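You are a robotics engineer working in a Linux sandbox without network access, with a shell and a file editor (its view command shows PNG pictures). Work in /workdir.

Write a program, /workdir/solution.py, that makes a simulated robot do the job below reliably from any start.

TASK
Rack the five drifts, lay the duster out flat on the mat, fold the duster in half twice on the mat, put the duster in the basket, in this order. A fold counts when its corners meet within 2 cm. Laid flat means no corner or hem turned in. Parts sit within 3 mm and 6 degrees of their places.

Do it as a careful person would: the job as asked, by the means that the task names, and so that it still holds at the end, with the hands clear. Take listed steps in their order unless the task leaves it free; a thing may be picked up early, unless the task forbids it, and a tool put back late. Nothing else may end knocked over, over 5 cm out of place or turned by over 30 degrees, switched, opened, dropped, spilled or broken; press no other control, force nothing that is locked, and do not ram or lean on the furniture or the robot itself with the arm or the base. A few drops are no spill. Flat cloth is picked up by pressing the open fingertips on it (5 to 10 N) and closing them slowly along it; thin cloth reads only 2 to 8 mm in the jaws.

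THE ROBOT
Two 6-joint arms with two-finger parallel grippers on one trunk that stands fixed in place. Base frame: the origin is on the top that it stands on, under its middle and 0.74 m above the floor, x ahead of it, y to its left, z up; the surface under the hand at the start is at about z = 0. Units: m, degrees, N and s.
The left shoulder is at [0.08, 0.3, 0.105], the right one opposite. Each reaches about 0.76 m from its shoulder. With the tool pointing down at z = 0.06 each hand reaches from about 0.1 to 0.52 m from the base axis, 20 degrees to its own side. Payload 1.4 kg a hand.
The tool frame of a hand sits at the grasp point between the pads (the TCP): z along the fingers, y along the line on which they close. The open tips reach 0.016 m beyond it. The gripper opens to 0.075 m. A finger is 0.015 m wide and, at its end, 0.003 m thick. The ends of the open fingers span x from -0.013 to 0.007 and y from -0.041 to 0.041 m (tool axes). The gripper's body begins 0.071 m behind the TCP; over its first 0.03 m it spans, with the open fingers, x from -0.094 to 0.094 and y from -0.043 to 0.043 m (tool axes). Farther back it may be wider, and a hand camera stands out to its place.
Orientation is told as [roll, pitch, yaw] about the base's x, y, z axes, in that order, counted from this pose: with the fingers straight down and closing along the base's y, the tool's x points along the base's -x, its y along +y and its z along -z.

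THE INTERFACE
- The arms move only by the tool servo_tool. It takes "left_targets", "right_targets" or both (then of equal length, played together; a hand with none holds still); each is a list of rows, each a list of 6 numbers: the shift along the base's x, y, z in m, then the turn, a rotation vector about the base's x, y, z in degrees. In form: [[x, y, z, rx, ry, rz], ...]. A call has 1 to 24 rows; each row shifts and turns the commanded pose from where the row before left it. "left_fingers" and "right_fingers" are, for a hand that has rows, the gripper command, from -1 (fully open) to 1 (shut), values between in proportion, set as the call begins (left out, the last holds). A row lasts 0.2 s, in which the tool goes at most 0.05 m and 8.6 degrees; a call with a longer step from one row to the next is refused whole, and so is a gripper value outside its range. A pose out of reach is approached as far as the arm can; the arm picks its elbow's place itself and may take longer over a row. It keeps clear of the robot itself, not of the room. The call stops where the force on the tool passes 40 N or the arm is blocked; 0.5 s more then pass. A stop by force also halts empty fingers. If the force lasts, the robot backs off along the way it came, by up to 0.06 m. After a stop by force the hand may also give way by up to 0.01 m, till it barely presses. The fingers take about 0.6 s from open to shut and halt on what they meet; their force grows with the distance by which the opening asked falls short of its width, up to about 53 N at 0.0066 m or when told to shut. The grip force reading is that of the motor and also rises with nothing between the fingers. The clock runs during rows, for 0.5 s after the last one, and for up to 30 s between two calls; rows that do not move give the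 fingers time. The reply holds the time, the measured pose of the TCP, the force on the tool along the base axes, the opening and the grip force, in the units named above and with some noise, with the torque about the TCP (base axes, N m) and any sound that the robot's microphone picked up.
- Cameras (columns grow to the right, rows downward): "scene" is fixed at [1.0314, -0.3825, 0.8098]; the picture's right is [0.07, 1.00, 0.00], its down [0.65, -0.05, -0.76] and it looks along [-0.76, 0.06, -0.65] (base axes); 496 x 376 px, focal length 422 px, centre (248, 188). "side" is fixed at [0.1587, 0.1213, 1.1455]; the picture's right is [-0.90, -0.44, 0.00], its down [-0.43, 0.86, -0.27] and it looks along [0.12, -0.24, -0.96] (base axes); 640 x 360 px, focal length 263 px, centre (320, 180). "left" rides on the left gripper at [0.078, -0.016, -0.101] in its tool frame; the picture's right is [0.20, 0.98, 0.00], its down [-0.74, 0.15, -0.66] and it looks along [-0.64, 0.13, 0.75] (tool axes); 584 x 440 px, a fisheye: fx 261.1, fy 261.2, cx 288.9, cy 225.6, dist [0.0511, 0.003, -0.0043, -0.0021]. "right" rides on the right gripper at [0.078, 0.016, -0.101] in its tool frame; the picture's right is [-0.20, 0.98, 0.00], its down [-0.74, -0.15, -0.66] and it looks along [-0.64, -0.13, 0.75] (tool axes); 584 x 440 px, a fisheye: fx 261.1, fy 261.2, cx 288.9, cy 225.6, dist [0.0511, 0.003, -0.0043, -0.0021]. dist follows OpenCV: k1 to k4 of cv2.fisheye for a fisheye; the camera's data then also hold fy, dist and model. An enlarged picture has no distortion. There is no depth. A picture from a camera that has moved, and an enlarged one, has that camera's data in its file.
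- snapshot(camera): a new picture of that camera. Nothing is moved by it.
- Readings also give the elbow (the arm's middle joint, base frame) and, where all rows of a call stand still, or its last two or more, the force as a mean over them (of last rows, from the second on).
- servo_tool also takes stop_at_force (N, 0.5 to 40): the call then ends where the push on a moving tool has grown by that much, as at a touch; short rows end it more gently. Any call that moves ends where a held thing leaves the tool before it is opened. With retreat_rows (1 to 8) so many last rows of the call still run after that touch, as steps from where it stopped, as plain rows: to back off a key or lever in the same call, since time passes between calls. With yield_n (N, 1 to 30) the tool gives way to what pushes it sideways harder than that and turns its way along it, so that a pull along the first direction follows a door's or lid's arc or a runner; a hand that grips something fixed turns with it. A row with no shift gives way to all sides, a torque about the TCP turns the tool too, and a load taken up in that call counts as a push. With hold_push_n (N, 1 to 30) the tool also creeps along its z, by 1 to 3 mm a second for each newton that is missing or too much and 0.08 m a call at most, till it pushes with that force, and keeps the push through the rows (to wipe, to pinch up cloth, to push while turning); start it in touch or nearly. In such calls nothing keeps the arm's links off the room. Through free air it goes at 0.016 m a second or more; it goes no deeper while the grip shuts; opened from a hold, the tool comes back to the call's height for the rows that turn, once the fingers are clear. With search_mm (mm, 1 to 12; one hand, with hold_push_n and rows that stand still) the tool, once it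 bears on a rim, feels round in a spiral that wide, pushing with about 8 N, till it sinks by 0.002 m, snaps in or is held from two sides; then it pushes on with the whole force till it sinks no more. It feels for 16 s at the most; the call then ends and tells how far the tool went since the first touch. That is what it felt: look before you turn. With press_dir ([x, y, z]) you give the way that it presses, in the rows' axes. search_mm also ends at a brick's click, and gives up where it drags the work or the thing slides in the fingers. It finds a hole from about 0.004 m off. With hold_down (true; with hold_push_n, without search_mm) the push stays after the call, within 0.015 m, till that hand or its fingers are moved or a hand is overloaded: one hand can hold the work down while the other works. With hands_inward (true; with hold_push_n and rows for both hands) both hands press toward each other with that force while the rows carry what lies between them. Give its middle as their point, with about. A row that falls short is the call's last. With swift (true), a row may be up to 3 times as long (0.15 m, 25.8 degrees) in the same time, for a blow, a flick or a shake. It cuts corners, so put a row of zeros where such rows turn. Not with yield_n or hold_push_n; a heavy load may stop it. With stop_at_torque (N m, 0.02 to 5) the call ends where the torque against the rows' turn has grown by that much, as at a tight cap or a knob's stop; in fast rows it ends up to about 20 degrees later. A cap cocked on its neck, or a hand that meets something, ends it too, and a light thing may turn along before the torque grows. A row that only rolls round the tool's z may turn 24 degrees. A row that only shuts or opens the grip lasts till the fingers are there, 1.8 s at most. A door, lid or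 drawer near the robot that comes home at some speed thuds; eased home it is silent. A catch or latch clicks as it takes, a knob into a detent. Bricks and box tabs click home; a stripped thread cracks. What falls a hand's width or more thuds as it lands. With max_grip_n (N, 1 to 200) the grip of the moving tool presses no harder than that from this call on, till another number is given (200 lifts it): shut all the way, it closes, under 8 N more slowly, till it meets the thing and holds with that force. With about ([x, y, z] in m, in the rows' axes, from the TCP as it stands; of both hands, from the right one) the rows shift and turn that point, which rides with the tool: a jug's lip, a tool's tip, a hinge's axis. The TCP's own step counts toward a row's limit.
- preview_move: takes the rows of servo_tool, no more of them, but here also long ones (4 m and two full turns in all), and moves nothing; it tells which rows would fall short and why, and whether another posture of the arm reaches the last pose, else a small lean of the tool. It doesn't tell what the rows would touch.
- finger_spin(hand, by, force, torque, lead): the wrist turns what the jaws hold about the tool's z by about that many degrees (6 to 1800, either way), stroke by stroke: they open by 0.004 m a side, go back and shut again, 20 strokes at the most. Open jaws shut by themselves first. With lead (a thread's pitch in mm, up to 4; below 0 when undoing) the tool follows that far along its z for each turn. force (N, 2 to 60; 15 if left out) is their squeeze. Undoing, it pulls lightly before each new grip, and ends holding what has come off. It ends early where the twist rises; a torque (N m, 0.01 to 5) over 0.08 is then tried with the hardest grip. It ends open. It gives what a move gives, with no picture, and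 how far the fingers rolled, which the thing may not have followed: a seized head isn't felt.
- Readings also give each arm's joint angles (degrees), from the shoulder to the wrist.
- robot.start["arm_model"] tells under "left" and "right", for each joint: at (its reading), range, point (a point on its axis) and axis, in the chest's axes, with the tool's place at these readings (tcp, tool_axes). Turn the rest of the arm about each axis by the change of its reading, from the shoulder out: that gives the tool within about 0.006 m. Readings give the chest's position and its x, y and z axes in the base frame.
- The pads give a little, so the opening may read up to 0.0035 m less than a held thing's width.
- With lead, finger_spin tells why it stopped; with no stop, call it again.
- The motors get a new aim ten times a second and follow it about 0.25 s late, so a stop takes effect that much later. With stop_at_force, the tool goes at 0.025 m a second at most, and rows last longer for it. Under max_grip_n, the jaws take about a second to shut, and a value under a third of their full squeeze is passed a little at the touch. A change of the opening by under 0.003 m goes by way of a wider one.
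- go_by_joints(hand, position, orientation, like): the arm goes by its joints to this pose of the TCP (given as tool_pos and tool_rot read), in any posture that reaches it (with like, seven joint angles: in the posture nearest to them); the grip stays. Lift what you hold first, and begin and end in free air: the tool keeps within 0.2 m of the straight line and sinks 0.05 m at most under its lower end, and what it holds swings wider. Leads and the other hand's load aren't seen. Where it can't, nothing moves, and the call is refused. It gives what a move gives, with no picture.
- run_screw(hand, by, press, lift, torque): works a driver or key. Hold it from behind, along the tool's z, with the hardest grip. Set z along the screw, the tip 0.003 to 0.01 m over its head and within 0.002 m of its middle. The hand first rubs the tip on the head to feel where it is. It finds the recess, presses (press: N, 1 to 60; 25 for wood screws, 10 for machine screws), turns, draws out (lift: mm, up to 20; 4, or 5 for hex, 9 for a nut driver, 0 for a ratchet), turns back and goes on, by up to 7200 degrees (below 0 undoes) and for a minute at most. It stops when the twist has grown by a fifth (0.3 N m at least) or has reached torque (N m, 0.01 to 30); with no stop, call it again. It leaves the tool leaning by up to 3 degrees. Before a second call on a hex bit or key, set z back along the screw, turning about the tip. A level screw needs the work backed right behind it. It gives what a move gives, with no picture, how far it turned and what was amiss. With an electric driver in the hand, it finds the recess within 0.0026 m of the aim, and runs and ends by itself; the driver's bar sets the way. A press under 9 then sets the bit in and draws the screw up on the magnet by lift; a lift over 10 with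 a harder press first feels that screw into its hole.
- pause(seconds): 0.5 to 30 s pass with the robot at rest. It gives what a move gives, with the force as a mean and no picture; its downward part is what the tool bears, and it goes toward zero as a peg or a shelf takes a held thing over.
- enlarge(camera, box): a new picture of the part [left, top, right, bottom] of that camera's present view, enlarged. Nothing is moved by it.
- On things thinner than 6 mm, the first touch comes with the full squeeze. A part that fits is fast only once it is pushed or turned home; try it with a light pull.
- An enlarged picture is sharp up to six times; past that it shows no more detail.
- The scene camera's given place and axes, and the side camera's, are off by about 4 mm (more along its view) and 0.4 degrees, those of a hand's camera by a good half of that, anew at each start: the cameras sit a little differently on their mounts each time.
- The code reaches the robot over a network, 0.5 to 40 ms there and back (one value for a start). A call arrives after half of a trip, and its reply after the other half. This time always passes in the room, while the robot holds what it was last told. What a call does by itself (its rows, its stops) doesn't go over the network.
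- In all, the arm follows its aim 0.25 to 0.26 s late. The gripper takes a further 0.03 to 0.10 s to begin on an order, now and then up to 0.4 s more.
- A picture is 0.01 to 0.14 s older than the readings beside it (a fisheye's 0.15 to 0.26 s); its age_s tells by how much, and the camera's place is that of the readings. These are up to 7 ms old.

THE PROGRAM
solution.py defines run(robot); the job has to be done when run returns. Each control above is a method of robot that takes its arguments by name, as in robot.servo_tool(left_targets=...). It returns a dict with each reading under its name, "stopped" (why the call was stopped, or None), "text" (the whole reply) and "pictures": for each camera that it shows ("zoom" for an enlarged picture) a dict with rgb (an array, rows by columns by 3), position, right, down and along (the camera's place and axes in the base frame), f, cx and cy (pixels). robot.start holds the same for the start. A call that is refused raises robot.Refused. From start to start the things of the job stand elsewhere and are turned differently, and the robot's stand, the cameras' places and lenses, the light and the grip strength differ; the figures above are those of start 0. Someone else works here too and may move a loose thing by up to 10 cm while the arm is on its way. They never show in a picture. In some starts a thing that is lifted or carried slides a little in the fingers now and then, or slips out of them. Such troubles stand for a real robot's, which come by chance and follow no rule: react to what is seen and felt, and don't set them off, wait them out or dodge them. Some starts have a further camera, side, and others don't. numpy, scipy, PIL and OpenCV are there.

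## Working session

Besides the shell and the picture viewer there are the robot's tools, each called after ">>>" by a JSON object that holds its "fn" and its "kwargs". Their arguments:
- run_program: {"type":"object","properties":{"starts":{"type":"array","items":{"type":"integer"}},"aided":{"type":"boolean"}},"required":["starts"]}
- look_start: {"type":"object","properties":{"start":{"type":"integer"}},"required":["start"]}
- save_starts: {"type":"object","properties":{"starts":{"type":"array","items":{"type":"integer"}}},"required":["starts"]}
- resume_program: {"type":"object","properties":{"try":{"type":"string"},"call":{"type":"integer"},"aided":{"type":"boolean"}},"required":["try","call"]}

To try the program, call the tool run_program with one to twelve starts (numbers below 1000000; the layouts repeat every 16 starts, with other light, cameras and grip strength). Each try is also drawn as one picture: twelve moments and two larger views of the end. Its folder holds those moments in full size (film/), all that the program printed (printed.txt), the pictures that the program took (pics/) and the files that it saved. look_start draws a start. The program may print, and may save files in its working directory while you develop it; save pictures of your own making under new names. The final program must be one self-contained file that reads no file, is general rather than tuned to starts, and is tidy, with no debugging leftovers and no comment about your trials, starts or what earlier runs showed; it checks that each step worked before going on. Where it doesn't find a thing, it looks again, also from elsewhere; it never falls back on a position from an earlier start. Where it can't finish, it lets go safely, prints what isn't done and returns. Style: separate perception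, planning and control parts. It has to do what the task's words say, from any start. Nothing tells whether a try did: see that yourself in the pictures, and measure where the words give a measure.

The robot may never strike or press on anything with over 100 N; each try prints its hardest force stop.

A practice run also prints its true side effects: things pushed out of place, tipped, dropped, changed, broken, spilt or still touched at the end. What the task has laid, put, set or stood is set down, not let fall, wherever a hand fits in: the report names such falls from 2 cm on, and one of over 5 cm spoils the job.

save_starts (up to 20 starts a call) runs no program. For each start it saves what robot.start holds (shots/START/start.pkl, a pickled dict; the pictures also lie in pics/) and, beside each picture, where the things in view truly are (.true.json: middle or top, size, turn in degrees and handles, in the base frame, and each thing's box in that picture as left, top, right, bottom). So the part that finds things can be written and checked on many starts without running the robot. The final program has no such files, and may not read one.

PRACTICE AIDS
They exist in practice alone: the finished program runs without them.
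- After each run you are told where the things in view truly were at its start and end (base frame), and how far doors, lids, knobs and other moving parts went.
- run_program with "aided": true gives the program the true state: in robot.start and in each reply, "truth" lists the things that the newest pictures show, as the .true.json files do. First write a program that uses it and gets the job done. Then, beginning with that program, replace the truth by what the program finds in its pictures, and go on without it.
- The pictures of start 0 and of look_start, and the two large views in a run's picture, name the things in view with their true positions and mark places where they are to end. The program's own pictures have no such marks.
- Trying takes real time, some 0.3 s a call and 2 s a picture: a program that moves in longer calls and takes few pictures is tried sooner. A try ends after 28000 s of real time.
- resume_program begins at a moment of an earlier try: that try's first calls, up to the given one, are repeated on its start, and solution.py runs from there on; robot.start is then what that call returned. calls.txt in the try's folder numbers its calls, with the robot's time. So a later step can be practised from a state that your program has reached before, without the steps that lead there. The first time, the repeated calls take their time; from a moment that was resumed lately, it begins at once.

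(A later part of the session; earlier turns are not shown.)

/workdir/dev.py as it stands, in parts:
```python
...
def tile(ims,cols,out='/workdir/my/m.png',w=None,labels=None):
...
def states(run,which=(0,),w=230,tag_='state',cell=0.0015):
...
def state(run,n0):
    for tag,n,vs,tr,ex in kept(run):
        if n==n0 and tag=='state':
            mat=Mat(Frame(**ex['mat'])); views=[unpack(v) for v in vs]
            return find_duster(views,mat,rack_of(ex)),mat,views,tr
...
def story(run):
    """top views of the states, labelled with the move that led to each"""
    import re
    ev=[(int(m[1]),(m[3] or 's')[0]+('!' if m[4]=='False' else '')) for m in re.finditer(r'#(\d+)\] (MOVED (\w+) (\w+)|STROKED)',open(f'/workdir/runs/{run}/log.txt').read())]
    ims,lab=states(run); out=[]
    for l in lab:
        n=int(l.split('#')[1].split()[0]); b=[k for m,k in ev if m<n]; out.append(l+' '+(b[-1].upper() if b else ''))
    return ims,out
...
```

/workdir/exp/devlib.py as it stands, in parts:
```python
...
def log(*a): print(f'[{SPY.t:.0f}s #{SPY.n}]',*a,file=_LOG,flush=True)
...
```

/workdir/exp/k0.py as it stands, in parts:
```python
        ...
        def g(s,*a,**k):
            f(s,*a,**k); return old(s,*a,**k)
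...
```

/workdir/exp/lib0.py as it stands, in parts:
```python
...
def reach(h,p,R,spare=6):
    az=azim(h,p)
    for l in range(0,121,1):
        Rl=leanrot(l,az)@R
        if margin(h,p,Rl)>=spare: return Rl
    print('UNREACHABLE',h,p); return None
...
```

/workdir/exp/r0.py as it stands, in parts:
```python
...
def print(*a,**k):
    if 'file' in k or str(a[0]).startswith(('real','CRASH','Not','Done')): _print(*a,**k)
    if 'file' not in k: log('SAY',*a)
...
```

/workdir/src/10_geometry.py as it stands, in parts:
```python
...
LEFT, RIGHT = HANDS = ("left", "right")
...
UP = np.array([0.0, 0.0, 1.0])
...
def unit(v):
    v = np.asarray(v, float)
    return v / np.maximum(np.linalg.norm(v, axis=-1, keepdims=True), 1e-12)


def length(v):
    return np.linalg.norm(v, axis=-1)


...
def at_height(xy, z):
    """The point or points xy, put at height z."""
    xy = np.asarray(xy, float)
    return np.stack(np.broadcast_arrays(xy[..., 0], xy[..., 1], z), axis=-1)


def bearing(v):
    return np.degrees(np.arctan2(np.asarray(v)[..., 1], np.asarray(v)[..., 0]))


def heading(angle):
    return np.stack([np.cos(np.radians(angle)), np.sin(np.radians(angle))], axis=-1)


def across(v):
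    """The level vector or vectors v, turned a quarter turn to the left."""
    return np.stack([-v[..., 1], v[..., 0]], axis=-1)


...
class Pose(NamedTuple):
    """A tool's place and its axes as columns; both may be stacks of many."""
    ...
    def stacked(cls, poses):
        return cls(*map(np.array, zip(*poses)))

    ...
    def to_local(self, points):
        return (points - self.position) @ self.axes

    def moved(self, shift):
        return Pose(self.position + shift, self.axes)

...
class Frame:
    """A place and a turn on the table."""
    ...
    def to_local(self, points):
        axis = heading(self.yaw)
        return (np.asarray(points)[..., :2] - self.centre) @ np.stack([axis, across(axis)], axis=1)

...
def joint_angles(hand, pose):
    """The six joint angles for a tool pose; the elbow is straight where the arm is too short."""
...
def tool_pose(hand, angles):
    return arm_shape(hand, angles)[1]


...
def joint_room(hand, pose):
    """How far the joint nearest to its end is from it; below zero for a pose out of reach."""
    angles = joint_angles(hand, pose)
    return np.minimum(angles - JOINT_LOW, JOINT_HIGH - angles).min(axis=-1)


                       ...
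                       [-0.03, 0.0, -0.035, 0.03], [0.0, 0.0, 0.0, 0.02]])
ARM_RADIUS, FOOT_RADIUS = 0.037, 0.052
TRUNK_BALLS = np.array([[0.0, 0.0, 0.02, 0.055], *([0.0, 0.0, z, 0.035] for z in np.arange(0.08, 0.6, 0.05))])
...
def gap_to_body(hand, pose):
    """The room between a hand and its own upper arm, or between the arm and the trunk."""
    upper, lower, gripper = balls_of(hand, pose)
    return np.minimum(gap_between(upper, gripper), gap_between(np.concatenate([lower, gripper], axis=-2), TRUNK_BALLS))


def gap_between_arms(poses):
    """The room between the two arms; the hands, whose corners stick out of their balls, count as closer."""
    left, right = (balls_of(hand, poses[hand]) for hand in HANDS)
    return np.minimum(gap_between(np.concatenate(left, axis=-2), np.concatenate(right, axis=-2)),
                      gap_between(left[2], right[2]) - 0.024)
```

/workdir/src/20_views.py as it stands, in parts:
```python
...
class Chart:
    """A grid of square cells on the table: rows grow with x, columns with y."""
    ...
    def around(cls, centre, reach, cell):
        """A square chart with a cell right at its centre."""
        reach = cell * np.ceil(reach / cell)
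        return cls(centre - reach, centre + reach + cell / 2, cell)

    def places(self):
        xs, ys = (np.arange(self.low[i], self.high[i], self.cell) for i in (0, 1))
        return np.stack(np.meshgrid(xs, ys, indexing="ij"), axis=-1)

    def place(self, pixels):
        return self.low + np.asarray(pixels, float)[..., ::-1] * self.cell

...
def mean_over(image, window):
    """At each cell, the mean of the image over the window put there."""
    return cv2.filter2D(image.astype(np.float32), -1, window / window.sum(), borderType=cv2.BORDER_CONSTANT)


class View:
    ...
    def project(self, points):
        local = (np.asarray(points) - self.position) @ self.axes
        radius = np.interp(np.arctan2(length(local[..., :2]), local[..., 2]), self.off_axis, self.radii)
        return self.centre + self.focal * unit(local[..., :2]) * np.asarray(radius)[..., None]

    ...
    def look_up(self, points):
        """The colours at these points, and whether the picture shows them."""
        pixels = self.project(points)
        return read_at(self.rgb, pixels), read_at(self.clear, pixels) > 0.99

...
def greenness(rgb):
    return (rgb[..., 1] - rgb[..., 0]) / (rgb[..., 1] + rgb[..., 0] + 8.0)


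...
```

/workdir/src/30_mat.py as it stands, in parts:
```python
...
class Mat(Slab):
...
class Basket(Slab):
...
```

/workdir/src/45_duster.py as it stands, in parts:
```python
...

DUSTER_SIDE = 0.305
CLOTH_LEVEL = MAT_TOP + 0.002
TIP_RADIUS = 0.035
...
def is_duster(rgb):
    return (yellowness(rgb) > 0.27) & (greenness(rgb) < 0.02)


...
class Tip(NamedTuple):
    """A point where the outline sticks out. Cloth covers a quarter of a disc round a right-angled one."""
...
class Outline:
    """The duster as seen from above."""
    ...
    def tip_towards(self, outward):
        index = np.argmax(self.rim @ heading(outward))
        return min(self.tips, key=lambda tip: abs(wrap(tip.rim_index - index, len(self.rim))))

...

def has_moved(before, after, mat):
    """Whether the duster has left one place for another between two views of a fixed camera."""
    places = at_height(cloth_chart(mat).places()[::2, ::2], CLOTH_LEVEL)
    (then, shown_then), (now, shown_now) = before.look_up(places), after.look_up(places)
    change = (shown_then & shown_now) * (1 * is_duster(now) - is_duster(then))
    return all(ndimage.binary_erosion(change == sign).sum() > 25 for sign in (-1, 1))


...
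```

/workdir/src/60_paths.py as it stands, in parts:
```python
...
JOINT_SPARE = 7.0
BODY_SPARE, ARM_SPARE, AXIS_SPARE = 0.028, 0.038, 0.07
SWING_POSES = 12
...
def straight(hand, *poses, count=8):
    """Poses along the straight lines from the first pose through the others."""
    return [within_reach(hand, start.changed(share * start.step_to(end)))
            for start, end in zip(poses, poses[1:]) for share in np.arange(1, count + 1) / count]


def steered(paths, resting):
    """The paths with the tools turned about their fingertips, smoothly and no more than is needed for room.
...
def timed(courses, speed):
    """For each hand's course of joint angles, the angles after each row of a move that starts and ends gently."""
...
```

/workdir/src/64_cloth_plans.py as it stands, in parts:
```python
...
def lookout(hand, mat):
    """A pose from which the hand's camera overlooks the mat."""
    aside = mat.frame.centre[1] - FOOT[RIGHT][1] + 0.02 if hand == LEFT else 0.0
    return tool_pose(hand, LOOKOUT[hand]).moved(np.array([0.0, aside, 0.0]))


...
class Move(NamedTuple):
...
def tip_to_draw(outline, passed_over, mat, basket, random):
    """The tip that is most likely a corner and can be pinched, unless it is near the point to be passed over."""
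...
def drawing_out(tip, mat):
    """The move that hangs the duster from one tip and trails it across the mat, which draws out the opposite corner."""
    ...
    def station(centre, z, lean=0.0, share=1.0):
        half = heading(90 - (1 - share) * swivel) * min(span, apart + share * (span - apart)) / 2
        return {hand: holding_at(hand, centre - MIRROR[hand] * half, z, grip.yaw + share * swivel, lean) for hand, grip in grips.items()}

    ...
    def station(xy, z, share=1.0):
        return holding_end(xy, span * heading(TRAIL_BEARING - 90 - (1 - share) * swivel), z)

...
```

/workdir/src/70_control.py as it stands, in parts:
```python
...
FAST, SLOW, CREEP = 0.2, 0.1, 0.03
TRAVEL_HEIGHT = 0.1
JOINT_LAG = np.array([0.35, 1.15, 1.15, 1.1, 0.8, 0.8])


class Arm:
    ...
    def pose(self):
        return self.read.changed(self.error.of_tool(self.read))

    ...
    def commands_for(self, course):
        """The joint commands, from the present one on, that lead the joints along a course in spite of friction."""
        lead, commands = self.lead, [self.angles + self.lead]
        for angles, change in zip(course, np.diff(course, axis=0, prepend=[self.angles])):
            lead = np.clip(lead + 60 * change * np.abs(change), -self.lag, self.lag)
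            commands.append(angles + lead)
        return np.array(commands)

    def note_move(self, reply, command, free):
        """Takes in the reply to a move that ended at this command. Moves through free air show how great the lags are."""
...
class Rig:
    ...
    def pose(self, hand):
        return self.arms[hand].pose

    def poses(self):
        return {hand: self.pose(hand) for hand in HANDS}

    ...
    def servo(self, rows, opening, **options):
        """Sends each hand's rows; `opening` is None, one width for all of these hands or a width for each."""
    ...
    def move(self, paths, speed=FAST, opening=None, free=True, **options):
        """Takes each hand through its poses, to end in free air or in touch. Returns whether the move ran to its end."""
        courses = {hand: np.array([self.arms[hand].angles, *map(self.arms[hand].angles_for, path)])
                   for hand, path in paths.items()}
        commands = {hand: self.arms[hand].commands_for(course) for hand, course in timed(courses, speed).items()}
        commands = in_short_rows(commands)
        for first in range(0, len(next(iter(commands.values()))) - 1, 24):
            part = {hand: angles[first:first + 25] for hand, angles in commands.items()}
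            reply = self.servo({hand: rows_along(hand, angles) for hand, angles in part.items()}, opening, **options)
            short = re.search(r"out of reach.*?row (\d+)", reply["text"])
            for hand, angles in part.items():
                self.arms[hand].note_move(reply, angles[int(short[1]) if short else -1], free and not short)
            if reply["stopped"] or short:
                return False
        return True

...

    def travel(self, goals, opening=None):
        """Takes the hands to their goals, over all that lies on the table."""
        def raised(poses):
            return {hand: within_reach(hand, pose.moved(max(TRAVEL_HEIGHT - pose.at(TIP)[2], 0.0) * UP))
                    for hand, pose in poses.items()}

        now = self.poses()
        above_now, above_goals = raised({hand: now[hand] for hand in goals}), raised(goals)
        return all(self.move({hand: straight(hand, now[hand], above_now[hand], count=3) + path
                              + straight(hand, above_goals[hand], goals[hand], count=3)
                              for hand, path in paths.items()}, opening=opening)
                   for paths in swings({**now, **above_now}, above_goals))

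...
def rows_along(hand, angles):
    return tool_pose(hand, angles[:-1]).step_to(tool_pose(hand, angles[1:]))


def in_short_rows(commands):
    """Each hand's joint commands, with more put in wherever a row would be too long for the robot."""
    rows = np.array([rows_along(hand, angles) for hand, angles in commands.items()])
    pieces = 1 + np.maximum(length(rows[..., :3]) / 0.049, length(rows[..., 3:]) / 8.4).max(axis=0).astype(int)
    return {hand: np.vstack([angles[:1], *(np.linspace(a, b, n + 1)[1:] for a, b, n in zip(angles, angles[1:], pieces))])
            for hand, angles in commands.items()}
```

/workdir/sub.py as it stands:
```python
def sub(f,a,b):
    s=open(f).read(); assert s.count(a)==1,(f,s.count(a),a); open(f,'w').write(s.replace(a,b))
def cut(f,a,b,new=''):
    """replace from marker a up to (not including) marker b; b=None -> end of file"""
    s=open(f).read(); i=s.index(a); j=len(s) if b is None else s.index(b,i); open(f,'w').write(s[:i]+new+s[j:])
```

```bash
cd /workdir && python3 - <<'F'
from sub import *
sub('src/10_geometry.py',"ARM_RADIUS, FOOT_RADIUS = 0.037, 0.052","ARM_RADIUS, FOOT_RADIUS = 0.037, 0.058")
sub('src/60_paths.py',"BODY_SPARE, ARM_SPARE, AXIS_SPARE = 0.028,","BODY_SPARE, ARM_SPARE, AXIS_SPARE = 0.032,")
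cut('src/70_control.py',"        commands = {hand: self.arms[hand].commands_for(course) for hand, course in timed","    def travel",'''        courses, now = timed(courses, speed), {hand: arm.read for hand, arm in self.arms.items()}
        room = gap_between_arms({**now, **{hand: tool_pose(hand, course) for hand, course in courses.items()}}).min()
        if room < min(ARM_SPARE / 3, gap_between_arms(now) - 0.005):
            return False
        commands = in_short_rows({hand: self.arms[hand].commands_for(course) for hand, course in courses.items()})
        done, rows = 0, len(next(iter(commands.values()))) - 1
        while done < rows:
            reply = self.servo({hand: rows_along(hand, angles[done:done + 25]) for hand, angles in commands.items()}, opening, **options)
            short = re.search(r"out of reach.*?row (\\d+).*?short by ([\\d.]+) m", reply["text"])
            done = done + int(short[1]) if short else min(done + 24, rows)
            for hand, angles in commands.items():
                self.arms[hand].note_move(reply, angles[done], free and not short)
            shortfall += max(float(short[2]), 0.003) if short else 0.0
            if reply["stopped"] or shortfall > MOST_SHORTFALL:
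                return False
        return True

    def line(self, *stations, speed=SLOW, **options):
        """Takes the hands straight from station to station, each a pose for every hand that moves."""
        now = self.poses()
        paths = {hand: straight(hand, now[hand], *(station[hand] for station in stations), count=2 + 6 // len(stations))
                 for hand in stations[0]}
        return self.move(steered(paths, now), speed, **options)

''')
sub('src/70_control.py',"        done, rows = 0, len(next(iter(commands.values()))) - 1","        done, rows, shortfall = 0, len(next(iter(commands.values()))) - 1, 0.0")
sub('src/70_control.py',"TRAVEL_HEIGHT = 0.1\n","TRAVEL_HEIGHT = 0.1\nMOST_SHORTFALL = 0.02\n")
F
cat >> dev.py <<'F'
def cached():
    for run,n,chart,bits,shape,ex,tr,b in pickle.load(open('/tmp/states.pkl','rb')):
        mask=np.unpackbits(bits)[:shape[0]*shape[1]].reshape(shape).astype(bool)
        yield run,n,Outline(chart,mask),Mat(Frame(**ex['mat'])),tr,Basket(Frame(np.array(b['centre'][:2]),b['yaw']))
def worst(move,mat):
    now={h:lookout(h,mat) for h in HANDS}; now.update({h:g.pose.moved(0.03*UP) for h,g in move.grips.items()}); out=[]
    for stations in move.stretches:
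        paths=steered({h:straight(h,now[h],*(s[h] for s in stations),count=2+6//len(stations)) for h in stations[0]},now)
        c=timed({h:joint_angles(h,Pose.stacked([now[h]]+p)) for h,p in paths.items()},0.14); P={h:tool_pose(h,a) for h,a in c.items()}
        out.append((min(gap_to_body(h,p).min() for h,p in P.items()),min(joint_room(h,p).min() for h,p in P.items()),gap_between_arms({**now,**P}).min()))
        now={**now,**{h:p[-1] for h,p in paths.items()}}
    return np.array(out)
F
python3 - <<'F'
from dev import *
rng=np.random.default_rng(0)
k=0
for run,n,o,mat,tr,b in cached():
    if o.area>0.6: continue
    k+=1
    if k%3: continue
    m=drawing_out(tip_to_draw(o,mat.frame.centre+[0.01,0.17],mat,b,rng),mat); w=worst(m,mat); g=m.grips[RIGHT]
    if w[:,0].min()<0.028 or w[:,1].min()<4 or w[:,2].min()<0.03: print(run,n,g.spot,round(g.yaw),round(g.cost),w.ravel().round(3))
print(k//3, [gap_to_body(h,lookout(h,mat)) for h in HANDS])
F
```

```text
036_start72 423 [ 0.3778 -0.2362] -235 33 [-0.012  6.73   0.115  0.084 11.951  0.124]
037_start85 142 [ 0.2938 -0.267 ] -233 55 [-0.047  6.575  0.108  0.084 11.879  0.124]
67 [np.float64(0.08130794504568267), np.float64(0.11009889844536161)]
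```

```bash
cd /workdir && python3 - <<'F'
from dev import *
ims=[];lab=[]
for r in sorted(glob.glob('runs/036_*')):
    a,b=story(r[5:])
    for i,l in zip(a,b):
        if l[-1] in 'D': ims.append(i); lab.append(l)
print(len(ims))
tile(ims[:40],8,w=235,labels=lab[:40])
F
```

```text
30
```

View /workdir/my/m.png

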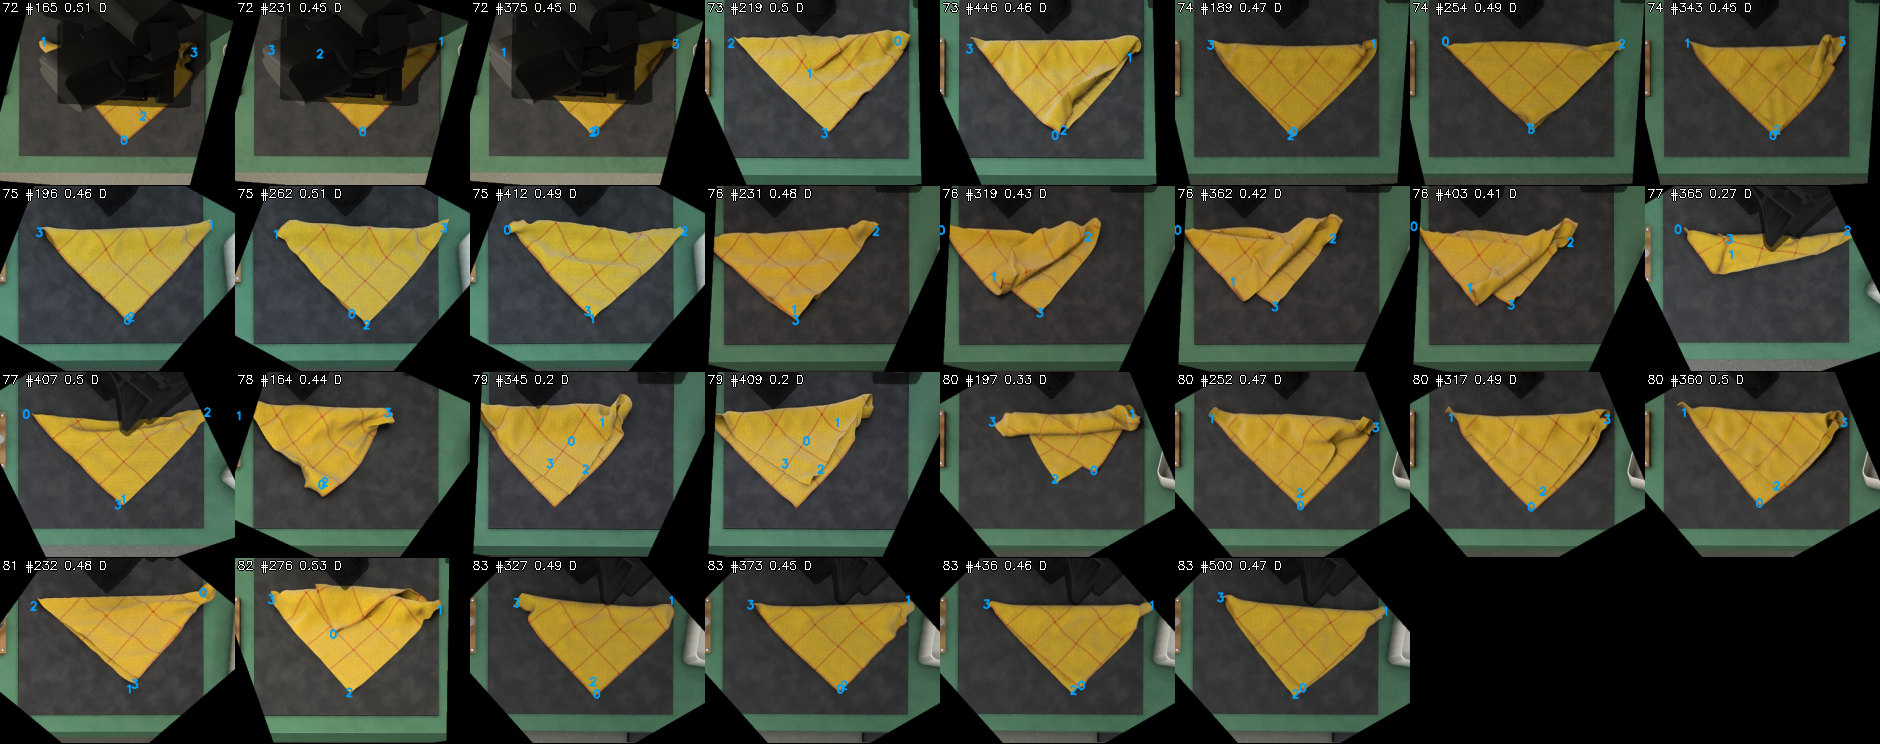

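```bash
cd /workdir && cat src/20_views.py; grep -n "def peak_offsets" -A12 src/30_mat.py; grep -n "class Mat" -A10 src/30_mat.py
```

```text
# ======================================================================================
# Perception: pictures
# ======================================================================================


def box_points(xs, ys, zs):
    return np.array(list(itertools.product(xs, ys, zs)), float)


TRUNK_PARTS = [box_points((-0.05, 0.05), (-0.05, 0.05), (0.0, 0.06)), box_points((-0.02, 0.02), (-0.02, 0.02), (0.0, 1.0))]


def hand_parts(opening):
    """Corner points of the gripper's convex parts, in tool axes."""
    finger = np.vstack([box_points((-0.008, 0.004), (0.0, 0.003), (0.017,)),
                        box_points((-0.085, 0.012), (0.0, 0.025), (-0.064,))]) + [0, opening / 2, 0]
    return [finger, finger * [1, -1, 1],
            box_points((-0.094, 0.002), (-0.066, 0.066), (-0.066, -0.1)),
            box_points((-0.078, -0.01), (-0.034, 0.034), (-0.1, -0.2))]


def camera_parts(hand):
    """Corner points of a hand's camera and of its stalk, in tool axes."""
    box = box_points((0.07, 0.108), (-0.004, 0.04), (-0.132, -0.094))
    stalk = np.vstack([box_points((-0.01,), (-0.01, 0.01), (-0.16, -0.145)), box_points((0.09,), (0.005, 0.025), (-0.14, -0.125))])
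    return [corners * [1, MIRROR[hand], 1] for corners in (box, stalk)]


def points_within(corners, count=5):
    """Points on all the lines between the corners of a convex body."""
    first, second = np.triu_indices(len(corners), 1)
    return np.unique(np.linspace(corners[first], corners[second], count).reshape(-1, 3).round(4), axis=0)


@dataclass
class Chart:
    """A grid of square cells on the table: rows grow with x, columns with y."""
    low: np.ndarray
    high: np.ndarray
    cell: float

    @classmethod
    def around(cls, centre, reach, cell):
        """A square chart with a cell right at its centre."""
        reach = cell * np.ceil(reach / cell)
        return cls(centre - reach, centre + reach + cell / 2, cell)

    def places(self):
        xs, ys = (np.arange(self.low[i], self.high[i], self.cell) for i in (0, 1))
        return np.stack(np.meshgrid(xs, ys, indexing="ij"), axis=-1)

    def place(self, pixels):
        return self.low + np.asarray(pixels, float)[..., ::-1] * self.cell

    def pixel(self, places):
        return ((np.asarray(places)[..., :2] - self.low) / self.cell)[..., ::-1]


def read_at(image, pixels):
    """The values of an image at pixels [..., (column, row)]; zero outside it."""
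    shape = pixels.shape[:-1]
    grid = np.ascontiguousarray(pixels, np.float32).reshape(shape[0] if shape else 1, -1, 2)
    return cv2.remap(image.astype(np.float32), grid, None, cv2.INTER_LINEAR).reshape(shape + image.shape[2:])


def mean_over(image, window):
    """At each cell, the mean of the image over the window put there."""
    return cv2.filter2D(image.astype(np.float32), -1, window / window.sum(), borderType=cv2.BORDER_CONSTANT)


class View:
    """A picture with its camera's geometry."""

    def __init__(self, picture):
        self.rgb = np.asarray(picture["rgb"], np.float32)
        self.position = np.array(picture["position"], float)
        axes = np.stack([picture["right"], picture["down"], picture["along"]], axis=1)
        self.axes = Rotation.from_matrix(axes).as_matrix()
        self.focal = np.array([picture["f"], picture.get("fy", picture["f"])])
        self.centre = np.array([picture["cx"], picture["cy"]]) - 0.5
        self.fisheye = picture.get("model") == "fisheye"
        self.clear = np.ones(self.rgb.shape[:2], np.uint8)
        self.off_axis = np.linspace(0.0, 1.5, 1501)
        if self.fisheye:
            self.radii = self.off_axis * np.polyval([*picture["dist"][::-1], 1.0], self.off_axis ** 2)
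            rows, columns = np.indices(self.clear.shape)
            self.clear[np.hypot(columns - self.centre[0], rows - self.centre[1]) > 1.1 * self.focal[0]] = 0
        else:
            self.radii = np.tan(self.off_axis)

    def project(self, points):
        local = (np.asarray(points) - self.position) @ self.axes
        radius = np.interp(np.arctan2(length(local[..., :2]), local[..., 2]), self.off_axis, self.radii)
        return self.centre + self.focal * unit(local[..., :2]) * np.asarray(radius)[..., None]

    def rays(self, pixels):
        flat = (np.asarray(pixels, float) - self.centre) / self.focal
        angle = np.asarray(np.interp(length(flat), self.radii, self.off_axis))[..., None]
        return np.concatenate([unit(flat) * np.sin(angle), np.cos(angle)], axis=-1) @ self.axes.T

    def on_level(self, pixels, z):
        """Where the rays through these pixels meet the level z."""
        return meet_level(self.position, self.rays(pixels), z)

    def look_up(self, points):
        """The colours at these points, and whether the picture shows them."""
        pixels = self.project(points)
        return read_at(self.rgb, pixels), read_at(self.clear, pixels) > 0.99

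    def hide(self, parts, margin=4):
        """Marks what these convex bodies, each given by its corner points, cover in the picture."""
        for points in map(points_within, parts):
            points = points[unit(points - self.position) @ self.axes[:, 2] > 0.1]
            if len(points) > 2:
                hull = cv2.convexHull(self.project(points).round().astype(np.int32))
                cv2.fillConvexPoly(self.clear, hull, 0)
                cv2.polylines(self.clear, [hull], True, 0, 2 * margin)

    def camera_after(self, step, pivot):
        """The camera's place and axes after a step that turns about `pivot`."""
        rotation = turn(step[3:])
        return pivot + step[:3] + rotation @ (self.position - pivot), rotation @ self.axes


def meet_level(origin, rays, z):
    return origin[:2] + rays[..., :2] * ((z - origin[2]) / np.minimum(rays[..., 2:], -1e-3))


def greenness(rgb):
    return (rgb[..., 1] - rgb[..., 0]) / (rgb[..., 1] + rgb[..., 0] + 8.0)


def yellowness(rgb):
    return (rgb[..., 0] - rgb[..., 2]) / (rgb[..., 0] + rgb[..., 2] + 8.0)


def arm_parts(hand, pose, opening, with_camera=True):
    """Corner points of convex bodies that cover an arm with its hand, in the base frame."""
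    angles = joint_angles(hand, pose)
    joints = [at_height(FOOT[hand], 0.035)] + arm_shape(hand, angles)[0]
    cube = ARM_RADIUS * box_points((-1, 1), (-1, 1), (-1, 1)) @ turn(MIRROR[hand] * angles[0] * UP).T
    carried = hand_parts(opening) + (camera_parts(hand) if with_camera else [])
    return ([pose.position + corners @ pose.axes.T for corners in carried]
            + [np.vstack([a + cube, b + cube]) for a, b in zip(joints, joints[1:])])


def peak_offsets(scores, offsets):
    """For each row of scores, the offset of its peak (between samples) and the peak's height."""
    best = np.clip(scores.argmax(axis=1), 1, scores.shape[1] - 2)
    before, top, after = (scores[np.arange(len(scores)), best + i] for i in (-1, 0, 1))
    between = np.clip(0.5 * (after - before) / np.maximum(2 * top - before - after, 1e-9), -1, 1)
    return offsets[best] + between * (offsets[1] - offsets[0]), top

66:class Mat(Slab):
67-    size, top, period = np.array([0.42, 0.45]), MAT_TOP, 180
68-    has_colour = staticmethod(is_grey)
69-
70-    @property
71-    def table_rim(self):
72-        """The x at which the table ends."""
73-        return self.frame.centre[0] + self.size[0] / 2 + 0.04
74-
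75-
76-class Basket(Slab):
```

```bash
cd /workdir && python3 - <<'F'
from dev import *
def line_map(views,chart,z):
    total=weight=0
    for view in views:
        pts=at_height(chart.places(),z)
        rgb,shown=view.look_up(pts); on=ndimage.binary_erosion(shown&is_duster(rgb),iterations=2)*1.0
        red=-greenness(rgb)*on
        fine,broad=(ndimage.gaussian_filter(red,s/chart.cell)/(ndimage.gaussian_filter(on,s/chart.cell)+1e-6) for s in (0.001,0.005))
        px=view.project(pts); w=on*np.abs(np.linalg.det(np.stack(np.gradient(px,axis=(0,1)),axis=-1)))
        total=total+w*(fine-broad); weight=weight+w
    return total/(weight+1e-6)
ims=[];lab=[]
for run,n in (('036_start72',165),('036_start80',317),('036_start83',327),('036_start76',231),('036_start74',411),('036_start79',345)):
    o,mat,views,tr=state(run,n); ch=Chart.around(np.array([0.28,-0.27]),0.17,0.001)
    for vs in [[v] for v in views[:1]+views[-2:]]+[views]:
        ims.append(100+line_map(vs,ch,0.007)*2000); lab.append(run[4:]+f' {len(views)}')
tile(ims,8,w=235,labels=lab)
F
```

```text
(no output)
```

View /workdir/my/m.png

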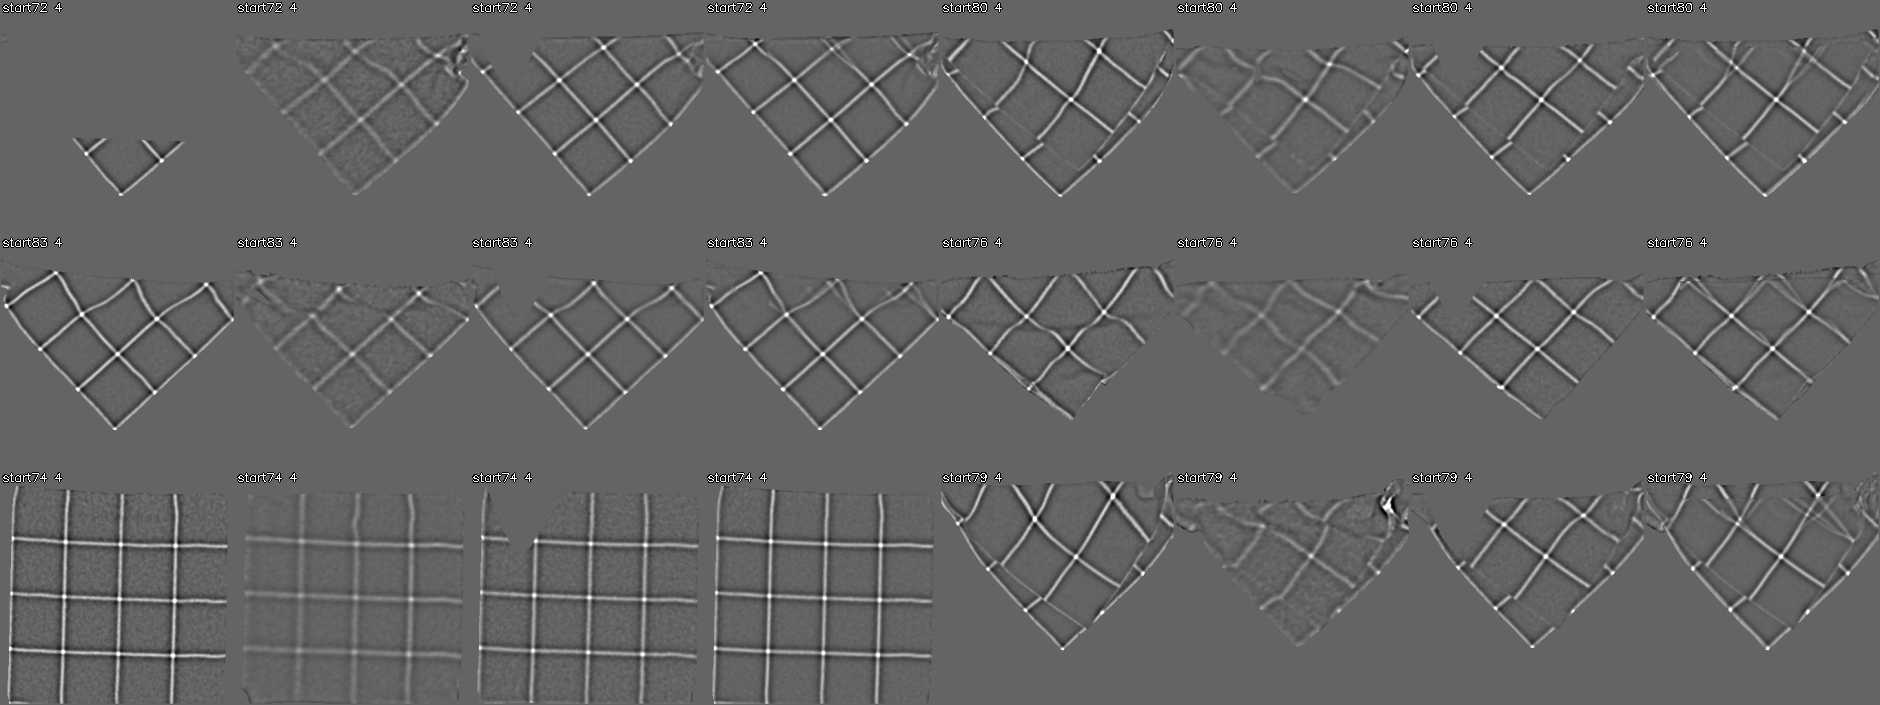

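```bash
cd /workdir && python3 - <<'F'
from sub import *
sub('src/45_duster.py',"def has_moved(",'''def red_lines(views, chart):
    """How strongly each cell of the chart shows a line of the duster's check; the sharper a view, the more it counts."""
    points, total, weights = at_height(chart.places(), CLOTH_LEVEL + 0.002), 0.0, 1e-6
    for view in views:
        rgb, shown = view.look_up(points)
        cloth = 1.0 * ndimage.binary_erosion(shown & is_duster(rgb), iterations=2)
        fine, broad = (ndimage.gaussian_filter(cloth * greenness(rgb), blur) / (ndimage.gaussian_filter(cloth, blur) + 1e-6)
                       for blur in np.array([0.001, 0.005]) / chart.cell)
        weight = cloth * np.abs(np.linalg.det(np.stack(np.gradient(view.project(points), axis=(0, 1)), axis=-1)))
        total, weights = total + weight * (broad - fine), weights + weight
    return total / weights


def upper_corner(views, corner, outward):
    """The upper layer's corner at this corner of the outline, told by the nearest crossing of the check; or None."""
    square = Frame(corner - 1.9 * CHECK * heading(outward), outward + 45)
    chart, window = Chart.around(square.centre, 0.09, 0.001), Chart.around(np.zeros(2), 0.03, 0.001).places()
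    lines = np.minimum(red_lines(views, chart), 0.05)
    ways = heading(outward + np.array([[-45.0], [45.0]]) + np.arange(-24, 25, 1.5))
    scores = np.array([[mean_over(lines, np.exp(-(window @ across(way) / 0.001) ** 2) * (length(window) < 0.03))
                        for way in fan] for fan in ways])
    crossing = scores.max(axis=1).clip(0.0).prod(axis=0) * (np.abs(square.to_local(chart.places())).max(axis=-1) < CHECK / 2)
    row, col = np.unravel_index(crossing.argmax(), crossing.shape)
    diagonal = sum(fan[score[:, row, col].argmax()] for fan, score in zip(ways, scores))
    return Tip(chart.place([col, row]) + CHECK * diagonal, -unit(diagonal), 0.25) if crossing.max() > 0.01 ** 2 else None


def has_moved(''')
sub('src/45_duster.py',"DUSTER_SIDE = 0.305\n","DUSTER_SIDE = 0.31\nCHECK = DUSTER_SIDE / 4\n")
F
python3 - <<'F'
from dev import *
import collections,re
B=collections.defaultdict(float)
for r in glob.glob('runs/0[123]*/log.txt'):
    for m in re.finditer(r'TRUE (\[\[.*?\]\])',open(r).read()):
        c=np.array(eval(m[1])); s=int(re.search(r'start(\d+)',r)[1])%16; B[s]=max(B[s],length(c-np.roll(c,1,0)).max())
print({k:round(float(v),3) for k,v in sorted(B.items())})
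for r in sorted(glob.glob('runs/036_*')):
    if '79' in r: continue
    a,b=story(r[5:])
    for l in b:
        if l[-1]!='D': continue
        n=int(l.split('#')[1].split()[0]); o,mat,views,tr=state(r[5:],n); t=o.tip_towards(0); t0=time.time()
        u=upper_corner(views,t.point,bearing(-t.inward)); c=np.array(tr['duster']['own_corners']); c[:,:2]+=mat.frame.centre-tr['mat']['top'][:2]
        c=c[np.argsort(length(c[:,:2]-t.point))[:2]]; c=c[c[:,2].argsort()]
        print(l,'none' if u is None else (1000*(u.point-t.point)).round(),'true up',(1000*(c[1]-at_height(t.point,0))).round(),'low',(1000*(c[0]-at_height(t.point,0))).round(),round(time.time()-t0,2))
F
```

```text
{0: 0.316, 1: 0.318, 2: 0.315, 3: 0.31, 4: 0.314, 5: 0.305, 6: 0.317, 7: 0.315, 8: 0.314, 9: 0.318, 10: 0.317, 11: 0.317, 12: 0.315, 13: 0.317, 14: 0.311, 15: 0.313}
72 #165 0.51 D [-4.  4.] true up [-57.  48.   4.] low [2. 2. 4.] 0.19
72 #231 0.45 D [-5. -0.] true up [ 1. -1.  5.] low [-187. -103.    4.] 0.19
72 #375 0.45 D [4. 5.] true up [ 1.  5. 13.] low [-2. 12.  7.] 0.18
73 #219 0.5 D [ 3. -4.] true up [-144.  -38.    7.] low [ 1. -1.  5.] 0.18
73 #446 0.46 D [14. -5.] true up [-10.  21.   5.] low [ 2. -0.  4.] 0.17
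74 #189 0.47 D [-10.  11.] true up [-9.  8. 11.] low [2. 2. 5.] 0.22
74 #254 0.49 D [6. 4.] true up [-4. -7. 25.] low [ 1. -1.  8.] 0.19
74 #343 0.45 D [-12.  14.] true up [-13.  11.   8.] low [1. 1. 4.] 0.18
75 #196 0.46 D [-2.  3.] true up [-6.  9.  5.] low [2. 1. 5.] 0.19
75 #262 0.51 D [2. 4.] true up [-24. -34.   4.] low [3. 2. 4.] 0.19
75 #412 0.49 D [-0.  2.] true up [-17. -14.   5.] low [ 2. -1.  4.] 0.19
76 #231 0.48 D [1. 4.] true up [1. 2. 5.] low [-24.  -1.   4.] 0.19
76 #319 0.43 D none true up [ -85. -115.   16.] low [ 2. -3.  4.] 0.19
76 #362 0.42 D none true up [ -56. -102.   16.] low [2. 0. 4.] 0.17
76 #403 0.41 D [-14.  -7.] true up [-42. -17.  20.] low [-1. 84.  4.] 0.18
77 #365 0.27 D none true up [-83.  51.   8.] low [-45.  56.   6.] 0.18
77 #407 0.5 D [2. 4.] true up [1. 1. 8.] low [-13.  14.   7.] 0.17
78 #164 0.44 D [-17.  34.] true up [-36.   8.   5.] low [-31.   1.   5.] 0.22
80 #197 0.33 D none true up [-18.  98.   9.] low [3. 3. 4.] 0.19
80 #252 0.47 D [-26.   1.] true up [-27.   3.  10.] low [4. 4. 4.] 0.17
80 #317 0.49 D [-29.  35.] true up [-36.  33.   6.] low [2. 5. 4.] 0.2
80 #360 0.5 D [-32.  49.] true up [-38.  47.   6.] low [3. 4. 4.] 0.19
81 #232 0.48 D [-14.  13.] true up [ 1. -0. 11.] low [-11.  14.  10.] 0.19
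82 #276 0.53 D [6. 5.] true up [-141.  -35.    8.] low [2. 5. 4.] 0.19
83 #327 0.49 D [-4.  4.] true up [-28.  -6.   4.] low [2. 3. 4.] 0.17
83 #373 0.45 D [-5.  0.] true up [ 1. -1.  7.] low [-9.  8.  4.] 0.17
83 #436 0.46 D [-11.  24.] true up [-11.  22.   4.] low [1. 3. 4.] 0.19
83 #500 0.47 D [-14.  22.] true up [-14.  20.   6.] low [2. 2. 4.] 0.2
```

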